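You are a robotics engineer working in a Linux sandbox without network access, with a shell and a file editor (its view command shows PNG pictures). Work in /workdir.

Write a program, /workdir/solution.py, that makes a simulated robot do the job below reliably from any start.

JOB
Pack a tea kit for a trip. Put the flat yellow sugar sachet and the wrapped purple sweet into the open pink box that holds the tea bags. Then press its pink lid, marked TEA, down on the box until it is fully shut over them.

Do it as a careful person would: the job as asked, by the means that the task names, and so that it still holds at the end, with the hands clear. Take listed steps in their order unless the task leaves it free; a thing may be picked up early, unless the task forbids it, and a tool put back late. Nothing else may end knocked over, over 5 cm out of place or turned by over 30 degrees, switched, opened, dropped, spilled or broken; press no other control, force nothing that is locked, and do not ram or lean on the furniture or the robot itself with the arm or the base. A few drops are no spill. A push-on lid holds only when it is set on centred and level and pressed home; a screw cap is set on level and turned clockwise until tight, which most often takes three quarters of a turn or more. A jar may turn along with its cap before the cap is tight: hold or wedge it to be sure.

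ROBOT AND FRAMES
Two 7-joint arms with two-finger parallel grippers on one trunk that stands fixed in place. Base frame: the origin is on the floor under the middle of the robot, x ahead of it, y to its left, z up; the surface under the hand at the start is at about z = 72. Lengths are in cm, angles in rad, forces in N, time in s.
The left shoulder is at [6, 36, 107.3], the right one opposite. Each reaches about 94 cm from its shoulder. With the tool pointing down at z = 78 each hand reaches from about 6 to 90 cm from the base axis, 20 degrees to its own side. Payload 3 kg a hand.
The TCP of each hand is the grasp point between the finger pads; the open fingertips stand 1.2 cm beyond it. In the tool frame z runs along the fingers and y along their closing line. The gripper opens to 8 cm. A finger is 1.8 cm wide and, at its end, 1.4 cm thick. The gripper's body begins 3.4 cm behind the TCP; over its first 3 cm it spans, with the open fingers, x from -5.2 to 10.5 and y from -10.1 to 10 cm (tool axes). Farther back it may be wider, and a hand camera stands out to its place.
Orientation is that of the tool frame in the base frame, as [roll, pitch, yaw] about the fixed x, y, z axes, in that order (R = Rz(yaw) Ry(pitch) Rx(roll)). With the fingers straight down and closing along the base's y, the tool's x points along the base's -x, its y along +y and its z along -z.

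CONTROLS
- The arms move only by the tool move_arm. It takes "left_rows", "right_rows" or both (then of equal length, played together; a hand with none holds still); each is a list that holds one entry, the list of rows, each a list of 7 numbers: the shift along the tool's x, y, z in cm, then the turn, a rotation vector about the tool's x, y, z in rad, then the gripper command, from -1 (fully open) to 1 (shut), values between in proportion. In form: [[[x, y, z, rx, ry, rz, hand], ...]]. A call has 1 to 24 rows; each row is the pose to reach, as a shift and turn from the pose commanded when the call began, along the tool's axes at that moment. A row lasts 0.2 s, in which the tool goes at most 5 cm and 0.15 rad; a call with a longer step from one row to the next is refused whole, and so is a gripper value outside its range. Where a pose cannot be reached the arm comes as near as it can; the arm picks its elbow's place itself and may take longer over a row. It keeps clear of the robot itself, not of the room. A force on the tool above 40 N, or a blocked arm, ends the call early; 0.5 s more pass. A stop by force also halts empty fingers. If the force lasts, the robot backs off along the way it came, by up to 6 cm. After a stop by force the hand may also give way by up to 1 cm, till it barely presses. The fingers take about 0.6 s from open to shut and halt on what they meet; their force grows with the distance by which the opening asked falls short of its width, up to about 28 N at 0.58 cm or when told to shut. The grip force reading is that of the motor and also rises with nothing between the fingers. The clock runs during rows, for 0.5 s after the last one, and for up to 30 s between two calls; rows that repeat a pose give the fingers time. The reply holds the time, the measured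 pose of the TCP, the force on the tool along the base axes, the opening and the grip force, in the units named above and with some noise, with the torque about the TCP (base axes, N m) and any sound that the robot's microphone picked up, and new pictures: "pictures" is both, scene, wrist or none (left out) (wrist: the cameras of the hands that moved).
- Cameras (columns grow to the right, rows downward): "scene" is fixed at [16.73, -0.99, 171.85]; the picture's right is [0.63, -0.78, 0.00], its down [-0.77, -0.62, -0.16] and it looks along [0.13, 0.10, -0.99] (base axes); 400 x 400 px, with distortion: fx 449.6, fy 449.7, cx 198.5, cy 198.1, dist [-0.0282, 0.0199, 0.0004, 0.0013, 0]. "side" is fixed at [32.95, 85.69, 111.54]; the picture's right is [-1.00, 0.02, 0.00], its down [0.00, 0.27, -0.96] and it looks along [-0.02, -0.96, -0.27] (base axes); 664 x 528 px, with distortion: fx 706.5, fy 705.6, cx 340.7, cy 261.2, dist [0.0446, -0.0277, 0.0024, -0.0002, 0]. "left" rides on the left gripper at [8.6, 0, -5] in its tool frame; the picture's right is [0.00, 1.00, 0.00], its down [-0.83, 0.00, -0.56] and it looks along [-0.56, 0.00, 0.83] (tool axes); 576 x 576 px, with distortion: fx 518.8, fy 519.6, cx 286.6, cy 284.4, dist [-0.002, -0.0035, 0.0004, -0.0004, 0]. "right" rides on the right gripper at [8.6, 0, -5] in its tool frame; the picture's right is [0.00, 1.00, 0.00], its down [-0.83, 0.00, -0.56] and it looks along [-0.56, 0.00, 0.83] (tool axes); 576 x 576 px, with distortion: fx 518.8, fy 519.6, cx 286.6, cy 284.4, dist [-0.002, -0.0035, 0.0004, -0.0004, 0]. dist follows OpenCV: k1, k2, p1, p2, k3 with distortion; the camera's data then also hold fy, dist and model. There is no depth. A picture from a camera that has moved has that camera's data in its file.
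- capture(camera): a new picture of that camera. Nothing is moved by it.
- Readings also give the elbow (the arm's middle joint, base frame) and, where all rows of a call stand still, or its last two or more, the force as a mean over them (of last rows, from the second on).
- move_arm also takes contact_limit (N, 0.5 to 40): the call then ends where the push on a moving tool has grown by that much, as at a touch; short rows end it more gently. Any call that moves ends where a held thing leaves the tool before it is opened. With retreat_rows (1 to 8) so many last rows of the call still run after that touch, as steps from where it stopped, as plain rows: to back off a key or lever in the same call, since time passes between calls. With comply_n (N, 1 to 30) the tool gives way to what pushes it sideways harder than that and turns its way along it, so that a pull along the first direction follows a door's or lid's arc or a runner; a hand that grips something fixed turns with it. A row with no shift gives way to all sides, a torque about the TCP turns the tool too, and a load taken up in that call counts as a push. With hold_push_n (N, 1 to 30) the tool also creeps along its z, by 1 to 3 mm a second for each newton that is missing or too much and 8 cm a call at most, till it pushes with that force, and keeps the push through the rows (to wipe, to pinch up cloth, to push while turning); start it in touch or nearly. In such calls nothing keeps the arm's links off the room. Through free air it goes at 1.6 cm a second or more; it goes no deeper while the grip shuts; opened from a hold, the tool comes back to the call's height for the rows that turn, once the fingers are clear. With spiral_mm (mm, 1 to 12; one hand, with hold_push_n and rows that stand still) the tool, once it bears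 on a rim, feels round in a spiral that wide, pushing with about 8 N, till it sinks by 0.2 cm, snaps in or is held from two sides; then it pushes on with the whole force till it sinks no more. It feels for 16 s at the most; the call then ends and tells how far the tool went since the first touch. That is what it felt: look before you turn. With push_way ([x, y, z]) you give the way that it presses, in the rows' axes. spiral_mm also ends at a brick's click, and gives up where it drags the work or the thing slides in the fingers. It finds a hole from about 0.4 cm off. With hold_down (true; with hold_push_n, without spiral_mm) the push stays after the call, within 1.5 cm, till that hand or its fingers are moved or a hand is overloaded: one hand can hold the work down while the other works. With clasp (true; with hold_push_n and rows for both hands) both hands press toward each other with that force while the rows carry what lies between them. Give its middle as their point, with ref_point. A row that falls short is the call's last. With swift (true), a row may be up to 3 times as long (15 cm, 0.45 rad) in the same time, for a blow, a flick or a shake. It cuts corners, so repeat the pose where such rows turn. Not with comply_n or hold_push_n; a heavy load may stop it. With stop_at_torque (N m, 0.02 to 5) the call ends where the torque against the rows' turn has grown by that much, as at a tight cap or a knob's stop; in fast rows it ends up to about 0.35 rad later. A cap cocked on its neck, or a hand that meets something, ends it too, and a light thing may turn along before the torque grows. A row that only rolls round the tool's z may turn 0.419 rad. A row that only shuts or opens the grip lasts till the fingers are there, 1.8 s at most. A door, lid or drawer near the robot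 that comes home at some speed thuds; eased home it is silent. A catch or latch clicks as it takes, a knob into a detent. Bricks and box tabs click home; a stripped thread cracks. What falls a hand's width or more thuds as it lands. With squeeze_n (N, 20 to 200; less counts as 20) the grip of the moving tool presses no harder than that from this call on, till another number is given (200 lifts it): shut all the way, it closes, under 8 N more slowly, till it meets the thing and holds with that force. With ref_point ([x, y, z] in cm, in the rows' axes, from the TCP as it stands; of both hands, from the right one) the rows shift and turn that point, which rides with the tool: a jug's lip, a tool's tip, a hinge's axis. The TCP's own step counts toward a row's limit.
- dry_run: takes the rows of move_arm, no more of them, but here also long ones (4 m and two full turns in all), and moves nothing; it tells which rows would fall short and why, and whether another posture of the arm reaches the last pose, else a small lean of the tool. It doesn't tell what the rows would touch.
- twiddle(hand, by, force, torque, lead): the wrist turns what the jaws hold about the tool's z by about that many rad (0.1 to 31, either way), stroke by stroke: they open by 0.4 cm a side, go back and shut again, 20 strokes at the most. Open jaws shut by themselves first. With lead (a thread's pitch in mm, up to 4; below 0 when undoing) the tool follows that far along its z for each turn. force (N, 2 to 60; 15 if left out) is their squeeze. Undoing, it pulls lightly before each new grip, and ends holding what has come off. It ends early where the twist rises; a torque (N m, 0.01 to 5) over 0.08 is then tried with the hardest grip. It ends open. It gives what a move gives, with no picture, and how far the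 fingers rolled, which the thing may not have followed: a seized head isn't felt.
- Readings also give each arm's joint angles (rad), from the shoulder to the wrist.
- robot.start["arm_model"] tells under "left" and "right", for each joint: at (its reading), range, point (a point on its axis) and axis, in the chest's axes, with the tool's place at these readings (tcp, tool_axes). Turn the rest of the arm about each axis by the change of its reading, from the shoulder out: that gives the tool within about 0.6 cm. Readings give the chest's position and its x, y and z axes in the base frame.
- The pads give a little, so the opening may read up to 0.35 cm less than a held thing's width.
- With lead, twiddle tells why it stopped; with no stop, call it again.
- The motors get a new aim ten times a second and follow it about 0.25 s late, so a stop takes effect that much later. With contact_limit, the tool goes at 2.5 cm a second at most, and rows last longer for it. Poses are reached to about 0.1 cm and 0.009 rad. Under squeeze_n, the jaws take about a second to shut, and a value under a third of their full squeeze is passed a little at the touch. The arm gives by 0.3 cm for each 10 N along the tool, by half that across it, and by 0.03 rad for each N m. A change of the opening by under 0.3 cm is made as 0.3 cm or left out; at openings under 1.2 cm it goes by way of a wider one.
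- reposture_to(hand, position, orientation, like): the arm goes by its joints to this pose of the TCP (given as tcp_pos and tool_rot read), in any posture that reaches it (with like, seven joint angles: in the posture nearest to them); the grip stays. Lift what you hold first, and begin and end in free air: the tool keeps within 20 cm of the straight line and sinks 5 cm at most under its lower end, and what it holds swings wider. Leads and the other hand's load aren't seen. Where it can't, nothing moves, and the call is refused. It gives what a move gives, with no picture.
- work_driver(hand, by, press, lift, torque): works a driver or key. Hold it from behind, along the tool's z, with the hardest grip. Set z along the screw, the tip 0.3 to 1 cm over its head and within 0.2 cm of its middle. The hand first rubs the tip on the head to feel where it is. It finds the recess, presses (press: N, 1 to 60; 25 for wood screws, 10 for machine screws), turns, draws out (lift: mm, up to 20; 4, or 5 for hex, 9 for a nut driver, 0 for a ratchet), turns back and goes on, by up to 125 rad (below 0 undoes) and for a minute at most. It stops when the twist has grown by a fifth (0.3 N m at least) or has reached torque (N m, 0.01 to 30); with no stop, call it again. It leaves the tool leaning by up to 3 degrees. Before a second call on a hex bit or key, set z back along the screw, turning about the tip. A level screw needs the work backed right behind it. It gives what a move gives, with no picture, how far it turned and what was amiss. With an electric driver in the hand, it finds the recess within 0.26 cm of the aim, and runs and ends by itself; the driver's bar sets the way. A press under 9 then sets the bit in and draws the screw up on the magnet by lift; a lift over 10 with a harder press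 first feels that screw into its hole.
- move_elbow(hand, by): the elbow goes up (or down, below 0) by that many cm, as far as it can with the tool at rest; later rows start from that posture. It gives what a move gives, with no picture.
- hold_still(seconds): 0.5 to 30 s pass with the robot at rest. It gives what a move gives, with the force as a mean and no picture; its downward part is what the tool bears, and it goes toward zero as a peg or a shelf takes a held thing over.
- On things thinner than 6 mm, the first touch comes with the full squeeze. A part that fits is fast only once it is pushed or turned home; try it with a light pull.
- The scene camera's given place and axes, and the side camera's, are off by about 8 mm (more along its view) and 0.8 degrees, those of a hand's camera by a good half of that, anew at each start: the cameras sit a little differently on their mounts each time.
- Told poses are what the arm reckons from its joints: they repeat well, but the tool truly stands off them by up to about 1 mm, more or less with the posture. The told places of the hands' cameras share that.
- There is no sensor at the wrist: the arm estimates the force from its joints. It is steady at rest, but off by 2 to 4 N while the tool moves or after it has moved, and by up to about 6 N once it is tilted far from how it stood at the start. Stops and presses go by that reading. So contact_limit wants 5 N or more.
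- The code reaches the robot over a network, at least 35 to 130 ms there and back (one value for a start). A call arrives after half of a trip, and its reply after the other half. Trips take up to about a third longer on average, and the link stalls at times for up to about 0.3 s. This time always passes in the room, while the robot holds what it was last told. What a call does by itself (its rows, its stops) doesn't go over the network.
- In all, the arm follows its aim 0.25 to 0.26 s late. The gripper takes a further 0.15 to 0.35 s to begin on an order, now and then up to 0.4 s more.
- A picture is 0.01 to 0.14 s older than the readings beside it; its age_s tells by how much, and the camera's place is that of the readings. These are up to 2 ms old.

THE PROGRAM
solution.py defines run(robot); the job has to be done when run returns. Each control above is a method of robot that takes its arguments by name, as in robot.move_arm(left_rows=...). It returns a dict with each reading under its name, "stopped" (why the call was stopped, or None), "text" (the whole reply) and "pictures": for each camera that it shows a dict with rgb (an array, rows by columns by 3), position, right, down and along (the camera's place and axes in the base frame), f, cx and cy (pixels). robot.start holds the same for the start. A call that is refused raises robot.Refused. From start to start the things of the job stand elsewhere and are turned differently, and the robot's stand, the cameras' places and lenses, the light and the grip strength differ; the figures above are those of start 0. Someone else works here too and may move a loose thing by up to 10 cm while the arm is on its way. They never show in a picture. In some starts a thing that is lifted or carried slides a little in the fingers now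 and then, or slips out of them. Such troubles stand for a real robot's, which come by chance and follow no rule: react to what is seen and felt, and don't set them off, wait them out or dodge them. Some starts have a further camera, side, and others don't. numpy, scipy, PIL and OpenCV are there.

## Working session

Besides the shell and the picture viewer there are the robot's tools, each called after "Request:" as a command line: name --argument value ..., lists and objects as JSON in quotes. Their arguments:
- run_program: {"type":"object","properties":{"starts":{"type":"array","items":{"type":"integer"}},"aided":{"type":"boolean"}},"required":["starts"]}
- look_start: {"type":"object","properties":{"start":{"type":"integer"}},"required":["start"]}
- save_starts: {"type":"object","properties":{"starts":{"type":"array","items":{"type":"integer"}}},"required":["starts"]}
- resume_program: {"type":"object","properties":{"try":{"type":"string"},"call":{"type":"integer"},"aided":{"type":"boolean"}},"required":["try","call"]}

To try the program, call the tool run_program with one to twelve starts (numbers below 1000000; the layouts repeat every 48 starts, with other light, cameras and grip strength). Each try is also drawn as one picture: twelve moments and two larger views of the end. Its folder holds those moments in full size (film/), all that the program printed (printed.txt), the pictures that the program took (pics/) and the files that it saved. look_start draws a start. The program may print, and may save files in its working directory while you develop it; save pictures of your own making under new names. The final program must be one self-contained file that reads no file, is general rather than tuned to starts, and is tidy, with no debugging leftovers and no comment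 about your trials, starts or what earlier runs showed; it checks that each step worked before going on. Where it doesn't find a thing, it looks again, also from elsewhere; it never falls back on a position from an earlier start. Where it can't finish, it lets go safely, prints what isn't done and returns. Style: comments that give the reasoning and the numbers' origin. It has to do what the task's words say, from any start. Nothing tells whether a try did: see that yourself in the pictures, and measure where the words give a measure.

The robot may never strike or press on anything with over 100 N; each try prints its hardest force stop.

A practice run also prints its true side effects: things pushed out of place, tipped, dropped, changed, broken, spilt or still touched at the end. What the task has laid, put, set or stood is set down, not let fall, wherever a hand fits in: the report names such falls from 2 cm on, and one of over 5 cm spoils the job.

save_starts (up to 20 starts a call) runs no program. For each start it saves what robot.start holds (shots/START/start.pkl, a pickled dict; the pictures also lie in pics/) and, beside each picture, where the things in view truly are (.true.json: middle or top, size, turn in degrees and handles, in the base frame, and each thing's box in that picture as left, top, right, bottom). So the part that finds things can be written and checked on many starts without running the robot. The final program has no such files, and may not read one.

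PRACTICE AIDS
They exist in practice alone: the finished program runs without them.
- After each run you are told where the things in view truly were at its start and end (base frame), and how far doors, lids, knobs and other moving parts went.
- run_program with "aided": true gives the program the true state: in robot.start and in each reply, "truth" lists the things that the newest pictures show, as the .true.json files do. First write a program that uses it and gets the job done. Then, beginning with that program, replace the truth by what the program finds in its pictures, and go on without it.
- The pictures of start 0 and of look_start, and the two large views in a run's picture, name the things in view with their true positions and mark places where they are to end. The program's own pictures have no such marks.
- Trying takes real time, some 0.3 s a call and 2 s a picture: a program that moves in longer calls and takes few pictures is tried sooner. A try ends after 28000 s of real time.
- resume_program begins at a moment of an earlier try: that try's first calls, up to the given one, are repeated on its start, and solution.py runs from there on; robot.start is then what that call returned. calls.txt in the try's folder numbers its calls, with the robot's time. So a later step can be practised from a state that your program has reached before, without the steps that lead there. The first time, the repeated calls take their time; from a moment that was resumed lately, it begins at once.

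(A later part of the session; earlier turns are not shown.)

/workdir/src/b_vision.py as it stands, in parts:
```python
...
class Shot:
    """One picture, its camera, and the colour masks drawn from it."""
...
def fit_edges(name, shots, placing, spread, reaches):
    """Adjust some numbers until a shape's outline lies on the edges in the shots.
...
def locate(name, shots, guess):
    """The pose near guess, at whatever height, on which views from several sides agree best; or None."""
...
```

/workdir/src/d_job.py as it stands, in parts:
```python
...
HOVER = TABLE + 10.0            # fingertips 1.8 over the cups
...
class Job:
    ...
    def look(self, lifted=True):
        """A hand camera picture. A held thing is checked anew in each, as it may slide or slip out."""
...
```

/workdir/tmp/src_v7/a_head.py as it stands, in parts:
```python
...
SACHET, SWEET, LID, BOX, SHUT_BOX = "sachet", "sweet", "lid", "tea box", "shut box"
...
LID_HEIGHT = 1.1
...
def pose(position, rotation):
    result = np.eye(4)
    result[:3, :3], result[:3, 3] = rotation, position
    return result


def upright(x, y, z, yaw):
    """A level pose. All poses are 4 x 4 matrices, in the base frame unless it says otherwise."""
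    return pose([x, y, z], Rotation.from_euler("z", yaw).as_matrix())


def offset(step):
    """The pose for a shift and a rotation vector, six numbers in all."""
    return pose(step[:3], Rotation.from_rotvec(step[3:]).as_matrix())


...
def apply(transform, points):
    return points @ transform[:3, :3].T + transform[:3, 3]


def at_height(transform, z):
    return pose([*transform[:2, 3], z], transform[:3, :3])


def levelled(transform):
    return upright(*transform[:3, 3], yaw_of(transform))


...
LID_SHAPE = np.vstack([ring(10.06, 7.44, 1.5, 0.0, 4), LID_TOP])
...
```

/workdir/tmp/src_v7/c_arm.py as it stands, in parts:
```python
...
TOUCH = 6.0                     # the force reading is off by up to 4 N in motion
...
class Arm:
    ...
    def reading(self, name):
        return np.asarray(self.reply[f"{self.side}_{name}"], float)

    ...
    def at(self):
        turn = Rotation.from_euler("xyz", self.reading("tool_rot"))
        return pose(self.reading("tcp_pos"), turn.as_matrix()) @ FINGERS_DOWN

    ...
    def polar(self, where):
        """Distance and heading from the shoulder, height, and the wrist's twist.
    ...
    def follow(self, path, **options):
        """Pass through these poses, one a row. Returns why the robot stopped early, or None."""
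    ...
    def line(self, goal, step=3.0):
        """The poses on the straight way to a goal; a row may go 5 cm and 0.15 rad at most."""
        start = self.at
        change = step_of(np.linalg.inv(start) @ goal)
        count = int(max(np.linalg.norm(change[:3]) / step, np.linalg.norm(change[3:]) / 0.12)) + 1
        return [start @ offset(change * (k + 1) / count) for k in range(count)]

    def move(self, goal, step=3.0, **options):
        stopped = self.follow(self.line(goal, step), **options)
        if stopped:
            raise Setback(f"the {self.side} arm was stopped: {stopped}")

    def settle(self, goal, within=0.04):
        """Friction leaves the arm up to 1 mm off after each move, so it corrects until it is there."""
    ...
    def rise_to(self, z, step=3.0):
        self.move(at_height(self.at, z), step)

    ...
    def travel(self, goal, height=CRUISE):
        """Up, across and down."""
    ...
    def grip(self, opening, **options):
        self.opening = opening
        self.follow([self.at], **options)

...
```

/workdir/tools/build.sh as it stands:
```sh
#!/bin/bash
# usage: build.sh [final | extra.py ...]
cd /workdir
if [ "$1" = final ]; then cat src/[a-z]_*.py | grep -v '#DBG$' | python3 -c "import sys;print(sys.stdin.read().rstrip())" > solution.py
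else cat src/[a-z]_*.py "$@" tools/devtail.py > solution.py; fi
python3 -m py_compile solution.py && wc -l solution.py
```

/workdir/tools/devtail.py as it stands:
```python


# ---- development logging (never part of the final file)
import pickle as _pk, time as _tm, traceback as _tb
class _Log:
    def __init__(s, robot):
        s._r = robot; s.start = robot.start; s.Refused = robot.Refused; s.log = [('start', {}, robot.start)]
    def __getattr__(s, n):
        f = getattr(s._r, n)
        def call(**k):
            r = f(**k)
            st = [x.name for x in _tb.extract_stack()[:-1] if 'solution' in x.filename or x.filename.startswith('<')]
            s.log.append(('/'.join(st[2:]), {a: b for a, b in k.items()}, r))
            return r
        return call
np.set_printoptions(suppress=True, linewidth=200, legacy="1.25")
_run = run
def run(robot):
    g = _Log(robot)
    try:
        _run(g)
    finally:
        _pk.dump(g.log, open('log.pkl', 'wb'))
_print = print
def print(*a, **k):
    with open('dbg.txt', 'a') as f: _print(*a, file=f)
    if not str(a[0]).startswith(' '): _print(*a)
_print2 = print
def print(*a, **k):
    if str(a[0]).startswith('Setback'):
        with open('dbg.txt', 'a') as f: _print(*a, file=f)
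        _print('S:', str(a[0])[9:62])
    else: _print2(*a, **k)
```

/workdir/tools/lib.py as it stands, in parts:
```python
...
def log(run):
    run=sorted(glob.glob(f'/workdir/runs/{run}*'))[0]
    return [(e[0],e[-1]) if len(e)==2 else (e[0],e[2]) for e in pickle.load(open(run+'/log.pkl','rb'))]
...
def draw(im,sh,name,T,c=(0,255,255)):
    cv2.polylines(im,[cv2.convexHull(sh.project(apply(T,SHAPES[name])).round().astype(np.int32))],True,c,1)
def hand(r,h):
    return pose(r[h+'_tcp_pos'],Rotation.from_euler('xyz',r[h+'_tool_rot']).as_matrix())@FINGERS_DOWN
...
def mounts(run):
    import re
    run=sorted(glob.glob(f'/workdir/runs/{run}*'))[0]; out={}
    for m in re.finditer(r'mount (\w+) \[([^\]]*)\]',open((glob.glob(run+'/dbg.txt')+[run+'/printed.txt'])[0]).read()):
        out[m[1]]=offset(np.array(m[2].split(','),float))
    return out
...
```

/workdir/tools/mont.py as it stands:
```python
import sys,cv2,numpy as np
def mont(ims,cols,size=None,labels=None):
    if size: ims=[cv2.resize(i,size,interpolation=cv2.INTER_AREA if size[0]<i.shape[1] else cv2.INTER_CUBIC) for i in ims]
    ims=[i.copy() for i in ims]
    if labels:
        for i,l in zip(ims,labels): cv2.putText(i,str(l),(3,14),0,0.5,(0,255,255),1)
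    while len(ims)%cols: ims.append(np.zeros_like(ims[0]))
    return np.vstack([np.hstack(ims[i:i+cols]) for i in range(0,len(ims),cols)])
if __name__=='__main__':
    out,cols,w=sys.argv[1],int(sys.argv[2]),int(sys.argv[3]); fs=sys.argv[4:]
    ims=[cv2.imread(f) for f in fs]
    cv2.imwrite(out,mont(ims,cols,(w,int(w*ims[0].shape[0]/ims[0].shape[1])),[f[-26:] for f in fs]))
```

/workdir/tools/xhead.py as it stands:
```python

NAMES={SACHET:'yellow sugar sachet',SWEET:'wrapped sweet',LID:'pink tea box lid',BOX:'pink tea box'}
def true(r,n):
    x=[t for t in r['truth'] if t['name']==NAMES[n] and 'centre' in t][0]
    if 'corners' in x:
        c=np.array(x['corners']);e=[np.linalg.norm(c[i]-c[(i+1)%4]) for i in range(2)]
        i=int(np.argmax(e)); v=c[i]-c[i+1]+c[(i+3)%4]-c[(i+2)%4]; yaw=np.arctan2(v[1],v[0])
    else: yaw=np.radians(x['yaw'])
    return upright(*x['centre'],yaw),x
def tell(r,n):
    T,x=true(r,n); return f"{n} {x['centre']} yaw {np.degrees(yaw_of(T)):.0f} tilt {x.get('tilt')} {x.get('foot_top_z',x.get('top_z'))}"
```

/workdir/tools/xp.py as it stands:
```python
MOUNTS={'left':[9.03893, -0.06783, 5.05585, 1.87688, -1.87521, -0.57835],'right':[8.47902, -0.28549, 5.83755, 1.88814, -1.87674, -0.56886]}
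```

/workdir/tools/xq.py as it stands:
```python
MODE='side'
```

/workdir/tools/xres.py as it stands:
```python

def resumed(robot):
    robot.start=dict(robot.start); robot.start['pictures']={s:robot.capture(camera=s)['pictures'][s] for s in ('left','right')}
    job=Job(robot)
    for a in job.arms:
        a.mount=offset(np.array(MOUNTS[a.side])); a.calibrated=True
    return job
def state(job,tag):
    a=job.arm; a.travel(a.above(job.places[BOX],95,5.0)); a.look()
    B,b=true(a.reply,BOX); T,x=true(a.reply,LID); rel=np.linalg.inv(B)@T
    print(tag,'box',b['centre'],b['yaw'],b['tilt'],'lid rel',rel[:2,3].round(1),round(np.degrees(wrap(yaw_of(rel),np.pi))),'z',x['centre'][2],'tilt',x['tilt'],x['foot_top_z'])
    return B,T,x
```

View /workdir/tmp/a.png

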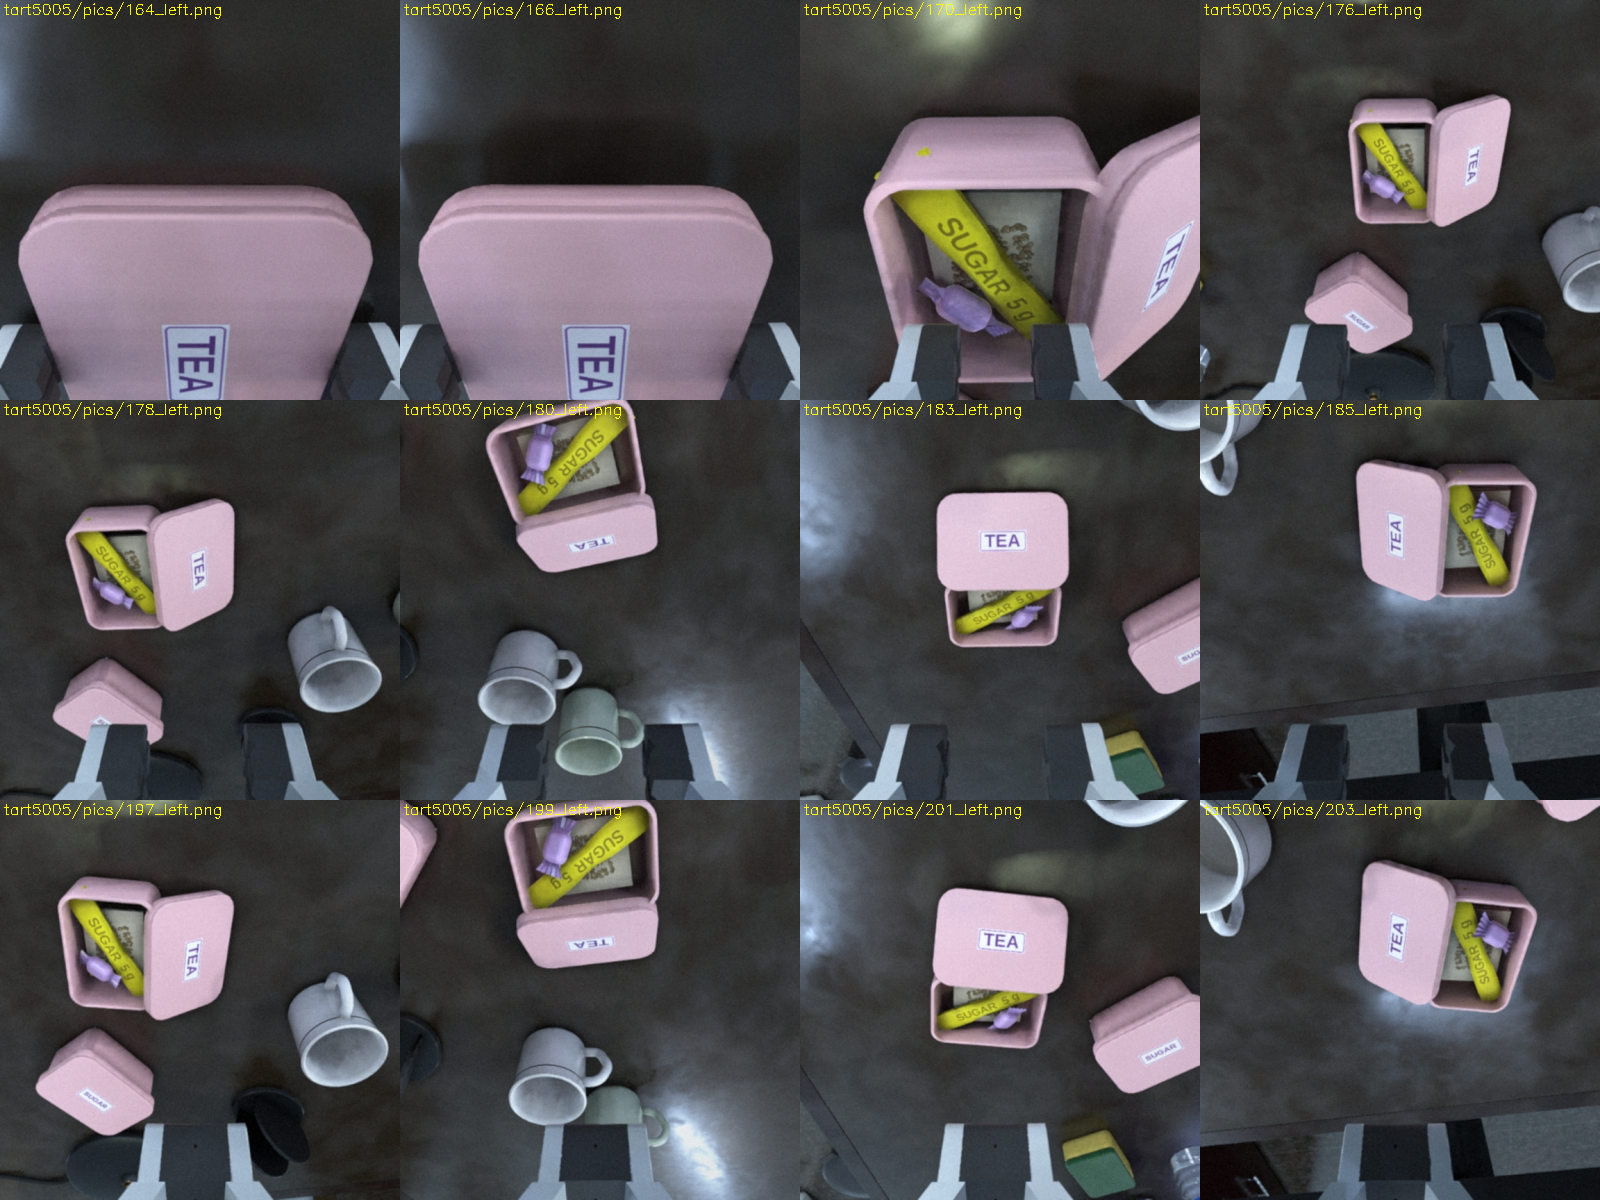

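```bash
cd /workdir; cat > tools/x12.py <<'EOF'

def run(robot):
    job=resumed(robot); a=job.arms[0]; job.arm=a; a.grip(8.0)
    job.places[BOX]=upright(60.5,-3.4,72,np.radians(-10))
    B,T,x=state(job,'state'); print(x)
    B=at_height(B,72)
    if (np.linalg.inv(B)@T)[1,3]<0: B=B@upright(0,0,0,np.pi)
    rho=np.radians(RHO)
    # tip-centre in (u,z)
    ey=np.array([np.cos(rho),-np.sin(rho)]); ez=np.array([np.sin(rho),np.cos(rho)])
    mid=(np.array([5.83,0.86])+[-0.84,4.34])/2
    def P(up):
        p=mid+ez*up
        H=B@pose([0,3.3+p[0],p[1]],Rotation.from_euler('x',-rho).as_matrix())
        return H if abs(a.polar(H)[3])<np.pi/2 else H@upright(0,0,0,np.pi)
    a.travel(at_height(levelled(P(7)),HOVER+2),HOVER)
    a.move(P(7)); a.settle(P(4.0),0.1); a.look()
    st=a.follow(a.line(P(-0.5),0.15),contact_limit=TOUCH)
    loc=(np.linalg.inv(P(0))@a.at)[:3,3]; print('down',st,loc.round(2),a.reading('ft_force'))
    a.look(); print(tell(a.reply,LID),true(a.reply,BOX)[1]['centre'])
    a.move(a.at@upright(0,0,0.08,0))
    a.grip(0.0,squeeze_n=20); a.look(); print('grip',a.width,a.reading('ft_force'),tell(a.reply,LID),true(a.reply,BOX)[1]['centre'])
    a.rise_to(a.at[2,3]+3,0.3); a.look(); print('lift',a.width,a.reading('ft_force'),tell(a.reply,LID),true(a.reply,BOX)[1]['centre'])
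    a.rise_to(a.at[2,3]+4,0.5); a.move(levelled(a.at)); a.look(); print('level',a.width,a.at[:3,3].round(2),tell(a.reply,LID),true(a.reply,BOX)[1]['centre'])
EOF
echo "RHO=22" > tools/xq.py; tools/build.sh tools/xp.py tools/xq.py tools/xhead.py tools/xres.py tools/x12.py
```

```text
1353 solution.py
```

Request:
resume_program --try "048_start5005" --call 145 --aided true

```text
start 5005: the program ran to its end; ended at 291 s after 20 calls; force stops 0; side effects: tea box/cap is still touched; picture: runs/053_start5005/film.png
truly, at the start (base frame, cm): yellow sugar sachet middle [55.0, -15.0, 72.3]; pink tea box top [60.5, -3.4, 72.3], turned -10.0 degrees; wrapped sweet middle [54.2, -27.3, 72.5], turned 98.0 degrees; pink tea box middle [60.5, -3.4, 74.3], turned -10.0 degrees; gold-banded cup middle [69.2, 22.8, 75.5], turned 165.0 degrees; gold-banded cup middle [71.6, 12.6, 75.5], turned 175.0 degrees; pink tea box lid middle [54.0, 24.0, 72.5], turned -90.0 degrees; small paper scrap middle [85.4, 37.7, 72.1], its own corners [[84.9, 38.8, 72.1], [84.9, 36.6, 72.1], [85.9, 36.6, 72.1], [85.9, 38.8, 72.0]], 100% lying open; tea bag middle [60.5, -3.4, 74.4]; tea bag middle [60.5, -3.4, 73.6]; black napkin holder middle [87.5, 6.5, 75.7], turned -140.0 degrees; tea bag middle [60.5, -3.4, 72.8]; sponge middle [72.0, -33.0, 73.6]; pink sugar box lid middle [76.5, -10.0, 76.5], turned 28.0 degrees; water bottle middle [85.0, -36.0, 82.6], turned -90.0 degrees; pink sugar box middle [76.5, -10.0, 74.3], turned 28.0 degrees
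truly, at the end (base frame, cm): yellow sugar sachet middle [60.5, -3.4, 75.1]; pink tea box top [60.5, -3.4, 72.3], turned -10.0 degrees; wrapped sweet middle [62.0, -4.8, 75.3], turned 50.0 degrees; pink tea box middle [60.5, -3.4, 74.3], turned -10.0 degrees; pink tea box lid middle [61.5, 2.6, 81.7], turned -9.0 degrees; tea bag middle [60.6, -3.4, 74.3]; tea bag middle [60.5, -3.4, 73.6]; gold-banded cup middle [71.6, 12.6, 75.5], turned 175.0 degrees; pink sugar box lid middle [76.5, -10.0, 76.5], turned 28.0 degrees; pink sugar box middle [76.5, -10.0, 74.3], turned 28.0 degrees; gold-banded cup middle [69.2, 22.8, 75.5], turned 165.0 degrees; black napkin holder middle [87.5, 6.5, 75.7], turned -140.0 degrees; sponge middle [72.0, -33.0, 73.6]; black kettle base middle [96.5, -13.0, 73.2], turned -90.0 degrees
truly, parts that move: kettle base contact slides from 0 (shut) to 4 (open) mm: -0 at the start, -0 to -0 on the way, -0 at the end
state box [60.5, -3.4, 74.3] -10.0 0 lid rel [-0.   5.8] 0 z 74.6 tilt 36 [72.0, 77.2]
{'name': 'pink tea box lid', 'centre': [61.5, 2.3, 74.6], 'size': [10.0, 7.4, 1.1], 'yaw': -10.0, 'tilt': 36, 'foot_top_z': [72.0, 77.2]}
down stopped in row 4 (left hand): the force on the tool changed by as much as was asked; the commanded pose now lies on the row's line, as far along as the tool got [-0.01 -0.02  0.53] [-0.6 -0.4  2.1]
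lid [61.5, 2.3, 74.6] yaw -10 tilt 36 [72.0, 77.2] [60.5, -3.4, 74.3]
grip 7.34 [-0.5 -0.4  0.5] lid [61.5, 2.4, 74.7] yaw -10 tilt 35 [72.1, 77.2] [60.5, -3.4, 74.3]
lift 7.34 [-0.6  0.2  0.3] lid [61.5, 2.3, 77.7] yaw -10 tilt 35 [75.1, 80.2] [60.5, -3.4, 74.3]
level 7.34 [61.57  2.57 82.19] lid [61.5, 2.6, 81.7] yaw -9 tilt 13 [80.3, 83.1] [60.5, -3.4, 74.3]
```

```bash
cd /workdir; tools/build.sh final; grep -H "DROP.* lid " runs/*/printed.txt | grep -v "tilt 0 " | cut -c1-170; cat tools/lib.py | head -60; cat tools/t_lid.py
```

```text
1246 solution.py
runs/018_start0/printed.txt:DROP 0 lid [39.5, -3.2, 72.5] yaw -118 tilt 180 [72.0, 73.1] rel [ -2.2 -13.4] -17 call 45
runs/018_start0/printed.txt:DROP 1 lid [28.6, 4.7, 77.1] yaw -123 tilt 180 [76.6, 77.7] rel [ 3.4 -1.2] -22 call 104
runs/018_start2/printed.txt:DROP 0 lid [42.6, 11.6, 76.9] yaw -70 tilt 11 [75.2, 78.5] rel [ 1.9 -2.2] -5 call 44
runs/018_start2/printed.txt:DROP 1 lid [52.4, 7.3, 72.5] yaw -98 tilt 180 [72.0, 73.1] rel [-6.1 -9.3] -33 call 71
runs/018_start2/printed.txt:DROP 2 lid [50.3, 6.6, 72.5] yaw -96 tilt 180 [72.0, 73.1] rel [-5.9 -7.1] -31 call 179
runs/018_start2/printed.txt:DROP 3 lid [47.3, 13.0, 72.5] yaw -67 tilt 180 [72.0, 73.1] rel [ 1.2 -7. ] -2 call 252
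runs/018_start2/printed.txt:DROP 4 lid [40.6, 17.5, 75.1] yaw -61 tilt 149 [71.9, 78.3] rel [ 8.1 -2.8] 4 call 326
runs/018_start3/printed.txt:DROP 0 lid [47.5, 18.8, 74.9] yaw -142 tilt 28 [72.0, 77.7] rel [ 6.4 -5.5] -53 call 43
runs/018_start3/printed.txt:DROP 1 lid [46.9, 14.8, 74.8] yaw -85 tilt 40 [72.0, 77.6] rel [-0.8 -6.4] -3 call 226
runs/018_start4/printed.txt:DROP 1 lid [52.4, 8.8, 75.7] yaw 8 tilt 90 [72.0, 79.4] rel [3.5 4.9] 1 call 100
runs/019_start0/printed.txt:DROP 0 r 5.8 z 79.0 lid [32.2, 0.0, 74.8] yaw -99 tilt 40 [72.0, 77.6] rel [-0.5 -5.7] 2 call 63
runs/019_start0/printed.txt:DROP 1 r 4.5 z 78.9 lid [29.0, 8.5, 74.8] yaw -116 tilt 26 [71.9, 77.8] rel [ 7.2 -0.9] -15 call 137
runs/019_start0/printed.txt:DROP 2 r 7.4 z 78.9 lid [29.7, -5.3, 74.8] yaw -113 tilt 40 [72.0, 77.6] rel [-5.4 -5.1] -11 call 212
runs/019_start0/printed.txt:DROP 3 r 7.6 z 79.0 lid [30.6, 9.0, 75.0] yaw -96 tilt 152 [71.9, 78.0] rel [ 8.7 -2.9] 6 call 267
runs/019_start2/printed.txt:DROP 0 r 2.2 z 79.1 lid [45.3, 14.0, 74.8] yaw -61 tilt 40 [72.0, 77.6] rel [ 2.9 -5.6] 4 call 66
runs/019_start2/printed.txt:DROP 1 r 5.7 z 78.8 lid [46.3, 9.7, 74.8] yaw -77 tilt 40 [72.0, 77.6] rel [-1.4 -4.7] -12 call 117
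runs/019_start2/printed.txt:DROP 2 r 6.2 z 79.0 lid [46.6, 7.7, 74.8] yaw -96 tilt 40 [72.0, 77.6] rel [-3.4 -4.2] -31 call 164
runs/019_start2/printed.txt:DROP 3 r 5.3 z 79.1 lid [44.1, 12.7, 74.8] yaw -63 tilt 40 [72.0, 77.6] rel [-2.2 -5.3] -6 call 250
runs/019_start2/printed.txt:DROP 4 r 6.9 z 79.1 lid [38.4, 18.1, 74.8] yaw -26 tilt 40 [72.0, 77.6] rel [ 5.4 -3.4] 31 call 296
runs/019_start3/printed.txt:DROP 0 r 7.0 z 79.0 lid [49.5, 15.1, 75.0] yaw -131 tilt 28 [71.6, 78.3] rel [ 2.6 -7.5] -42 call 62
runs/019_start3/printed.txt:DROP 1 r 3.9 z 81.5 lid [48.1, 11.7, 74.8] yaw -89 tilt 139 [72.0, 77.6] rel [-0.8 -6. ] 0 call 169
runs/019_start4/printed.txt:DROP 1 r 4.0 z 79.1 lid [52.3, 10.0, 74.8] yaw -19 tilt 40 [72.0, 77.6] rel [3.7 6.1] -26 call 92
runs/019_start4/printed.txt:DROP 3 r 3.4 z 79.0 lid [53.9, 5.7, 75.0] yaw 10 tilt 27 [71.8, 78.1] rel [4.7 1.6] 3 call 204
runs/019_start4/printed.txt:DROP 4 r 2.4 z 79.0 lid [50.5, 7.6, 74.9] yaw 177 tilt 29 [72.0, 77.8] rel [1.6 4. ] -10 call 265
import glob,pickle,sys
exec(''.join(open(f).read() for f in sorted(glob.glob('/workdir/src/[a-z]_*.py'))))
sys.path.insert(0,'/workdir/tools')
from mont import mont
def log(run):
    run=sorted(glob.glob(f'/workdir/runs/{run}*'))[0]
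    return [(e[0],e[-1]) if len(e)==2 else (e[0],e[2]) for e in pickle.load(open(run+'/log.pkl','rb'))]
def pics(run,h):
    return [(t,r,r['pictures'][h]) for t,r in log(run) if h in (r.get('pictures') or {})]
def overlay(sh):
    im=sh.rgb[...,::-1].astype(np.uint8).copy()
    for m,c in ((sh.masks[BOX],(0,255,0)),(sh.masks[SWEET],(0,0,255)),(sh.masks[SACHET],(255,128,0))):
        e=m&~ndimage.binary_erosion(m); im[e]=c
    return im
def draw(im,sh,name,T,c=(0,255,255)):
    cv2.polylines(im,[cv2.convexHull(sh.project(apply(T,SHAPES[name])).round().astype(np.int32))],True,c,1)
def hand(r,h):
    return pose(r[h+'_tcp_pos'],Rotation.from_euler('xyz',r[h+'_tool_rot']).as_matrix())@FINGERS_DOWN
np.set_printoptions(suppress=True,precision=3,linewidth=170)
def mounts(run):
    import re
    run=sorted(glob.glob(f'/workdir/runs/{run}*'))[0]; out={}
    for m in re.finditer(r'mount (\w+) \[([^\]]*)\]',open((glob.glob(run+'/dbg.txt')+[run+'/printed.txt'])[0]).read()):
        out[m[1]]=offset(np.array(m[2].split(','),float))
    return out
def shot_of(run,i,L=None):
    L=L or log(run); r=L[i][1]; h=[c for c in r['pictures']][0]
    if h=='scene': return Shot(r['pictures'][h]),None
    H=hand(r,h); M=mounts(run).get(h)
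    return Shot(r['pictures'][h],None if M is None else H@M),H
def resid(im,sh,name,T,reach=3):
    pts,n,f,_=sh.edges(name,T,reach); g=((f-sh.project(apply(T,pts)))*n).sum(1)
    for a,b,c in zip(f,n,g): cv2.line(im,tuple(a.round().astype(int)),tuple((a+b*c*10).round().astype(int)),(0,255,0),1)
from lib import *
from scipy.optimize import least_squares
def calib(shots,T0):
    def placing(n,sh):
        return sh.told@np.linalg.inv(offset(n[3:]))@np.linalg.inv(sh.told)@T0@upright(n[0],n[1],0,n[2])
    n,s=fit_edges(BOX,shots,placing,[2,2,.3,.5,.5,.5,.01,.01,.01],(30,15,6,3,2)); print(np.round(n,3),np.round(s,2)); return offset(n[3:])
V=[p for t,r,p in pics('008','left')[1:]]
T0=upright(49.5,3.5,72,np.radians(8))
for sub in ([0,1,2],[0,1,2,3],[1,2,3,4],[0,3,4,5],range(6)):
    M=calib([Shot(V[i]) for i in sub],T0)
for p in V[:6]:
    T,s=fit(BOX,Shot(p,M),T0); print('box',step_of(np.linalg.inv(T0)@T),s)
W=[p for t,r,p in pics('005','left')]
M5=calib([Shot(W[i]) for i in (6,7)],upright(50.3,2.3,72,np.radians(-22)))
L0=upright(44,24,72,-np.pi/2); L5=upright(44,29,72,-np.pi/2)
data=[(Shot(p,M),L0,STANDING) for p in V[6:]]+[(Shot(W[i],M5),L5,(2,2,.1,.01,.01,.5)) for i in (8,9,10)]
r=log('005'); R=[x[1] for x in pics('005','left')]
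data.append((Shot(W[13],M5),hand(R[13],'left')@np.linalg.inv(hand(R[12],'left'))@L5,(2,2,.1,.01,.01,.5)))
def shape(q): return np.vstack([ring(q[0],q[1],q[2],q[3],4),ring(q[4],q[5],q[6],q[7],4)])
q=np.array([10,7.4,1.6,0.0,10,7.4,1.6,1.02])
for it in range(4):
    SHAPES[LID]=shape(q)
    fits=[fit(LID,sh,T,sp,(12,6,4,3,2)) for sh,T,sp in data]
    print([round(s,2) for T,s in fits])
    E=[sh.edges(LID,T,3) for (sh,_,_),(T,s) in zip(data,fits)]
    def res(x):
        out=[]; S=shape(x[:8])
        for i,((sh,_,sp),(T,s),e) in enumerate(zip(data,fits,E)):
            d=x[8+6*i:14+6*i]; T2=T@offset(d)
            h=cv2.convexHull(sh.project(apply(T2,S)).astype(np.float32),returnPoints=False)[:,0]
            P=sh.project(apply(T2,S))[h]; D=np.roll(P,-1,0)-P; N=np.c_[D[:,1],-D[:,0]]/np.linalg.norm(D,axis=1)[:,None]
            out.append(((e[2][:,None]-P)*N).sum(2).max(1))
            tot=step_of(np.linalg.inv(data[i][1])@T2)
            out.append(tot/np.array([2,2,.03 if i<6 else .1,.002 if i<6 else .01,.002 if i<6 else .01,.5]))
        out.append((x[:8]-[10,7.4,1.6,0,10,7.4,1.6,1.05])/[.3,.3,.3,.005,.3,.3,.3,.1])
        return np.concatenate(out)
    o=least_squares(res,np.r_[q,np.zeros(6*len(data))],loss='soft_l1',f_scale=0.5,diff_step=None,x_scale=np.r_[np.ones(8),np.tile([1,1,1,.1,.1,.1],len(data))])
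    q=o.x[:8]; print(q,np.median(abs(o.fun)))
for (T,s),(sh,T0,_) in zip(fits,data): print(step_of(np.linalg.inv(T0)@T))
ims=[]
for (T,s),(sh,_,_) in zip(fits,data):
    im=sh.rgb[...,::-1].astype(np.uint8).copy(); pts,n,f,_=sh.edges(LID,T,3); g=((f-sh.project(apply(T,pts)))*n).sum(1)
    for a,b,c in zip(f,n,g): cv2.line(im,tuple(a.round().astype(int)),tuple((a+b*c*15).round().astype(int)),(0,255,0),1)
    ims.append(im)
cv2.imwrite('/workdir/tmp/a.png',mont(ims[2:],4,(480,480)))
```

```bash
cd /workdir; grep -l "DROP" runs/*/printed.txt runs/*/dbg.txt 2>/dev/null | tr '\n' ' '; cat > tools/t_lean0.py <<'EOF'
from lib import *
import sys
for run in sys.argv[1:]:
    L=log(run); print(run,len(L),mounts(run).keys())
    for i,(t,r) in enumerate(L):
        if r.get('pictures') and 'truth' in r:
            x=[q for q in r['truth'] if q['name']=='pink tea box lid' and 'centre' in q]
            if x and 15<x[0]['tilt']<70: print('  ',i,t[-50:],list(r['pictures']),x[0]['centre'],x[0]['yaw'],x[0]['tilt'])
EOF
cd tools; python3 t_lean0.py 019_start0 019_start2 | head -70
```

```text
runs/018_start0/printed.txt runs/018_start2/printed.txt runs/018_start3/printed.txt runs/018_start4/printed.txt runs/019_start0/printed.txt runs/019_start2/printed.txt runs/019_start3/printed.txt runs/019_start4/printed.txt runs/018_start0/dbg.txt runs/018_start2/dbg.txt runs/018_start3/dbg.txt runs/018_start4/dbg.txt runs/019_start0/dbg.txt runs/019_start2/dbg.txt runs/019_start3/dbg.txt runs/019_start4/dbg.txt 019_start0 269 dict_keys(['left', 'right'])
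   56 run/run/withdraw/look/look/move/follow ['left'] [32.2, 0.0, 74.8] -99.0 40
   62 run/run/look/move/follow ['left'] [32.2, 0.0, 74.8] -99.0 40
   64 pick/survey/views_round/find/look/look/move/follow ['left'] [32.2, 0.0, 74.8] -99.0 40
   66 ist/fetch/pick/survey/views_round/look/move/follow ['left'] [32.2, 0.0, 74.8] -99.0 40
   69 ist/fetch/pick/survey/views_round/look/move/follow ['left'] [32.2, 0.0, 74.8] -99.0 40
   71 ist/fetch/pick/survey/views_round/look/move/follow ['left'] [32.2, 0.0, 74.8] -99.0 40
   130 run/run/withdraw/look/look/move/follow ['left'] [29.0, 8.5, 74.8] -116.0 26
   136 run/run/look/move/follow ['left'] [29.0, 8.5, 74.8] -116.0 26
   138 pick/survey/views_round/find/look/look/move/follow ['left'] [29.0, 8.5, 74.8] -116.0 26
   140 pick/survey/views_round/find/look/look/move/follow ['left'] [29.0, 8.5, 74.8] -116.0 26
   142 ist/fetch/pick/survey/views_round/look/move/follow ['left'] [29.0, 8.5, 74.8] -116.0 26
   145 ist/fetch/pick/survey/views_round/look/move/follow ['left'] [29.0, 8.5, 74.8] -116.0 26
   147 ist/fetch/pick/survey/views_round/look/move/follow ['left'] [29.0, 8.5, 74.8] -116.0 26
   157 run/run/insist/fetch/pick/look/look/move/follow ['left'] [29.0, 8.5, 75.9] -116.0 26
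   160 n/run/insist/fetch/lay_aside/look/look/move/follow ['left'] [32.3, 15.3, 80.4] -117.0 25
   205 run/run/withdraw/look/look/move/follow ['right'] [29.7, -5.3, 74.8] -113.0 40
   211 run/run/look/move/follow ['right'] [29.7, -5.3, 74.8] -113.0 40
   213 pick/survey/views_round/find/look/look/move/follow ['right'] [29.7, -5.3, 74.8] -113.0 40
   215 ist/fetch/pick/survey/views_round/look/move/follow ['right'] [29.7, -5.3, 74.8] -113.0 40
   218 ist/fetch/pick/survey/views_round/look/move/follow ['right'] [29.7, -5.3, 74.8] -113.0 40
   220 ist/fetch/pick/survey/views_round/look/move/follow ['right'] [29.7, -5.3, 74.8] -113.0 40
019_start2 299 dict_keys(['left', 'right'])
   65 run/run/look/move/follow ['left'] [45.3, 14.0, 74.8] -61.0 40
   67 pick/survey/views_round/find/look/look/move/follow ['left'] [45.3, 14.0, 74.8] -61.0 40
   69 pick/survey/views_round/find/look/look/move/follow ['left'] [45.3, 14.0, 74.8] -61.0 40
   71 ist/fetch/pick/survey/views_round/look/move/follow ['left'] [45.3, 14.0, 74.8] -61.0 40
   74 ist/fetch/pick/survey/views_round/look/move/follow ['left'] [45.3, 14.0, 74.8] -61.0 40
   76 ist/fetch/pick/survey/views_round/look/move/follow ['left'] [45.3, 14.0, 74.8] -61.0 40
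   110 run/run/withdraw/look/look/move/follow ['left'] [46.3, 9.7, 74.8] -77.0 40
   116 run/run/look/move/follow ['left'] [46.3, 9.7, 74.8] -77.0 40
   118 pick/survey/views_round/find/look/look/move/follow ['left'] [46.3, 9.7, 74.8] -77.0 40
   120 ist/fetch/pick/survey/views_round/look/move/follow ['left'] [46.3, 9.7, 74.8] -77.0 40
   123 ist/fetch/pick/survey/views_round/look/move/follow ['left'] [46.3, 9.7, 74.8] -77.0 40
   125 ist/fetch/pick/survey/views_round/look/move/follow ['left'] [46.3, 9.7, 74.8] -77.0 40
   157 run/run/withdraw/look/look/move/follow ['left'] [46.6, 7.7, 74.8] -96.0 40
   163 run/run/look/move/follow ['left'] [46.6, 7.7, 74.8] -96.0 40
   165 pick/survey/views_round/find/look/look/move/follow ['left'] [46.6, 7.7, 74.8] -96.0 40
   167 ist/fetch/pick/survey/views_round/look/move/follow ['left'] [46.6, 7.7, 74.8] -96.0 40
   170 ist/fetch/pick/survey/views_round/look/move/follow ['left'] [46.6, 7.7, 74.8] -96.0 40
   172 ist/fetch/pick/survey/views_round/look/move/follow ['left'] [46.6, 7.7, 74.8] -96.0 40
   182 pick/survey/views_round/find/look/look/move/follow ['left'] [43.2, 15.4, 74.8] -60.0 40
   184 pick/survey/views_round/find/look/look/move/follow ['left'] [43.2, 15.4, 74.8] -60.0 40
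   186 ist/fetch/pick/survey/views_round/look/move/follow ['left'] [43.2, 15.4, 74.8] -60.0 40
   189 ist/fetch/pick/survey/views_round/look/move/follow ['left'] [43.2, 15.4, 74.8] -60.0 40
   191 ist/fetch/pick/survey/views_round/look/move/follow ['left'] [43.2, 15.4, 74.8] -60.0 40
   243 run/run/withdraw/look/look/move/follow ['right'] [44.1, 12.7, 74.8] -63.0 40
   249 run/run/look/move/follow ['right'] [44.1, 12.7, 74.8] -63.0 40
   251 pick/survey/views_round/find/look/look/move/follow ['right'] [44.1, 12.7, 74.8] -63.0 40
   253 ist/fetch/pick/survey/views_round/look/move/follow ['right'] [44.1, 12.7, 74.8] -63.0 40
   256 ist/fetch/pick/survey/views_round/look/move/follow ['right'] [44.1, 12.7, 74.8] -63.0 40
   258 ist/fetch/pick/survey/views_round/look/move/follow ['right'] [44.1, 12.7, 74.8] -63.0 40
   289 run/run/withdraw/look/look/move/follow ['right'] [38.4, 18.1, 74.8] -26.0 40
   295 run/run/look/move/follow ['right'] [38.4, 18.1, 74.8] -26.0 40
```

```bash
cd /workdir; cat > tools/t_lean.py <<'EOF'
from lib import *
import sys,os
def truth(r,n):
    x=[q for q in r['truth'] if q['name']==n and 'centre' in q]; return x[0] if x else None
cases=[]
for run in ['019_start0','019_start2','019_start3','019_start4','018_start3']:
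    L=log(run); idx=[i for i,(t,r) in enumerate(L) if r.get('pictures') and 'views_round' in t and 'survey' in t]
    k=0
    while k<len(idx):
        if 'find' in L[idx[k]][0] and k+3<len(idx) and all('find' not in L[idx[k+j]][0] for j in (1,2,3)):
            r=L[idx[k]][1]; x=truth(r,'pink tea box lid'); b=truth(r,'pink tea box')
            if x and b and 15<x['tilt']<70:
                h=list(r['pictures'])[0]; M=mounts(run)[h]
                cases.append((run,idx[k],x,b,[(L[i][1]['pictures'][h],hand(L[i][1],h)@M) for i in idx[k:k+4]]))
            k+=4
        else: k+=1
pickle.dump(cases,open('/workdir/tmp/lean.pkl','wb')); print(len(cases))
EOF
cat > tools/t_lean2.py <<'EOF'
from lib import *
cases=pickle.load(open('/workdir/tmp/lean.pkl','rb')); ims=[]
for run,i,x,b,P in cases:
    casts=[]; shots=[Shot(p,c,casts) for p,c in P]
    box=upright(*b['centre'][:2],72,np.radians(b['yaw'])); guess=upright(*x['centre'][:2],72,np.radians(x['yaw']))
    where=locate(LID,shots,guess)
    if where is None: print(run,i,'none'); continue
    side=np.sign((np.linalg.inv(where)@box)[1,3])
    g=where@offset([0,0,LID_HEIGHT,0.66*side,0,0])@upright(0,0,-LID_HEIGHT,0)
    step,sup=fit_edges(LID,shots,lambda s,_:g@offset(s),[0.3]*3+[0.15]*3,(20,10,5,3,2)); T=g@offset(step)
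    c=apply(T,np.array([0,0,0.55])); e=Rotation.from_matrix(T[:3,:3]).as_euler('xyz')
    top=apply(np.linalg.inv(box)@T,np.array([[s,3.72*side,0] for s in (-2.8,0,2.8)]))
    print(run,i,x['tilt'],'z',(where[2,3]-72).round(2),'err',(c-x['centre']).round(2),'rpy',np.degrees(e).round(0),x['yaw'],'sup',np.round(sup,2),'low',(apply(T,LID_SHAPE)[:,2].min()-72).round(2),'upper edge',top.round(1).tolist())
    im=shots[0].rgb[...,::-1].astype(np.uint8).copy(); draw(im,shots[0],LID,T); ims.append(im)
cv2.imwrite('/workdir/tmp/a.png',mont(ims,5,(340,340)))
EOF
cd tools; python3 t_lean.py; python3 t_lean2.py
```

```text
21
019_start0 64 40 z 2.2 err [ 0.07 -0.06  0.06] rpy [-40.  -0. -99.] -99.0 sup [0.89 0.93 0.64 0.88] low 0.02 upper edge [[-2.1, 2.5, 4.8], [0.7, 2.6, 4.8], [3.5, 2.7, 4.9]]
019_start0 140 26 z 2.4 err [0.08 0.02 0.09] rpy [   6.  -25. -116.] -116.0 sup [0.94 0.94 0.87 0.89] low 0.03 upper edge [[-9.4, 5.8, 1.6], [-6.9, 5.2, 2.8], [-4.5, 4.6, 3.9]]
019_start0 213 40 z 2.2 err [-0.04  0.01  0.05] rpy [ -40.   -0. -113.] -113.0 sup [0.93 0.83 0.97 0.95] low 0.01 upper edge [[2.1, 2.4, 4.8], [4.8, 2.0, 4.8], [7.6, 1.5, 4.8]]
019_start2 69 40 z 2.2 err [ 0.   -0.    0.04] rpy [-40.   0. -60.] -61.0 sup [0.9  0.81 0.98 0.97] low 0.02 upper edge [[-5.4, 1.9, 4.8], [-2.7, 2.2, 4.8], [0.1, 2.6, 4.8]]
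019_start2 118 40 z 2.2 err [0.04 0.   0.05] rpy [-41.   0. -76.] -77.0 sup [0.9  0.92 0.78 0.91] low 0.01 upper edge [[0.7, 2.9, 4.9], [3.5, 2.2, 4.9], [6.2, 1.6, 4.9]]
019_start2 165 40 z 2.2 err [ 0.02 -0.01  0.06] rpy [-40.   0. -95.] -96.0 sup [0.91 0.87 0.87 0.93] low 0.04 upper edge [[-0.0, 4.3, 4.9], [2.5, 3.1, 4.9], [5.1, 1.9, 4.8]]
019_start2 184 40 z 2.2 err [0.06 0.02 0.06] rpy [-40.   0. -60.] -60.0 sup [0.9  0.72 0.96 0.97] low 0.03 upper edge [[-5.2, 2.4, 4.9], [-2.4, 2.5, 4.8], [0.4, 2.6, 4.8]]
019_start2 251 40 z 2.2 err [0.01 0.1  0.09] rpy [-40.  -0. -63.] -63.0 sup [0.96 0.95 0.79 0.9 ] low 0.06 upper edge [[-1.0, 2.5, 4.9], [1.8, 2.2, 4.9], [4.6, 2.0, 4.9]]
019_start3 63 28 z 2.4 err [ 0.12 -0.07  0.04] rpy [ -20.  -19. -131.] -131.0 sup [0.89 0.98 0.97 0.9 ] low -0.05 upper edge [[7.1, -6.8, 2.8], [5.1, -5.1, 3.8], [3.2, -3.3, 4.7]]
019_start4 95 40 z 2.2 err [-0.06 -0.    0.09] rpy [-40.  -0. -19.] -19.0 sup [0.91 0.88 0.89 0.92] low 0.08 upper edge [[-0.4, 4.6, 4.9], [2.1, 3.3, 4.9], [4.6, 2.1, 4.9]]
019_start4 112 40 z 2.2 err [-0.01  0.01  0.09] rpy [-40.  -0. -19.] -19.0 sup [0.9  0.85 0.74 0.91] low 0.07 upper edge [[2.1, 3.0, 4.9], [4.7, 1.8, 4.9], [7.2, 0.6, 4.9]]
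019_start4 205 27 z 2.4 err [-0.05  0.06  0.06] rpy [-8. 25. 10.] 10.0 sup [0.8  0.92 0.89 0.97] low 0.09 upper edge [[3.8, -5.7, 4.3], [6.1, -6.6, 3.1], [8.5, -7.5, 1.9]]
018_start3 48 28 z 2.2 err [ 0.15 -0.05 -0.01] rpy [   0.  -28. -143.] -142.0 sup [0.97 0.96 0.9  0.91] low 0.0 upper edge [[4.6, -9.7, 1.1], [3.1, -7.8, 2.4], [1.6, -5.8, 3.8]]
018_start3 124 28 z 2.2 err [0.12 0.01 0.03] rpy [ 34.  -5. 147.] -150.0 sup [0.27 0.07 0.12 0.17] low 0.11 upper edge [[3.2, -5.5, 4.3], [5.1, -3.4, 4.6], [6.9, -1.3, 4.8]]
018_start3 135 28 z 2.4 err [ 0.04 -0.05  0.  ] rpy [   0.  -28. -151.] -150.0 sup [0.97 0.78 0.93 0.91] low 0.03 upper edge [[5.0, -8.9, 1.1], [4.1, -6.6, 2.4], [3.2, -4.3, 3.8]]
018_start3 150 28 z 2.4 err [-0.   -0.02  0.  ] rpy [  -0.  -28. -149.] -149.0 sup [0.84 0.81 0.94 0.92] low 0.04 upper edge [[2.7, -10.1, 1.1], [1.8, -7.8, 2.4], [0.8, -5.5, 3.7]]
018_start3 168 28 z 2.2 err [ 0.02 -0.04 -0.01] rpy [   0.  -28. -161.] -160.0 sup [0.85 0.87 0.85 0.93] low 0.02 upper edge [[7.0, -8.4, 1.1], [6.1, -6.1, 2.4], [5.2, -3.8, 3.7]]
018_start3 185 28 z 2.2 err [ 0.06 -0.11 -0.  ] rpy [  -0.  -28. -171.] -171.0 sup [0.92 0.91 0.92 0.95] low 0.03 upper edge [[1.8, -10.3, 1.1], [1.4, -7.9, 2.4], [1.1, -5.5, 3.7]]
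018_start3 233 40 z 2.2 err [ 0.03 -0.07  0.05] rpy [-40.  -0. -86.] -85.0 sup [0.92 0.98 0.75 0.93] low 0.03 upper edge [[4.8, -2.2, 4.8], [2.0, -2.3, 4.8], [-0.8, -2.4, 4.8]]
018_start3 249 40 z 2.2 err [ 0.04 -0.07  0.02] rpy [-40.  -0. -86.] -85.0 sup [0.94 0.89 0.98 0.93] low -0.0 upper edge [[7.4, -2.0, 4.8], [4.6, -2.1, 4.8], [1.8, -2.2, 4.8]]
018_start3 267 40 z 2.2 err [ 0.01 -0.05  0.02] rpy [-40.  -0. -86.] -85.0 sup [0.94 0.92 0.95 0.92] low 0.01 upper edge [[9.2, -2.2, 4.8], [6.4, -2.2, 4.8], [3.6, -2.3, 4.8]]
```

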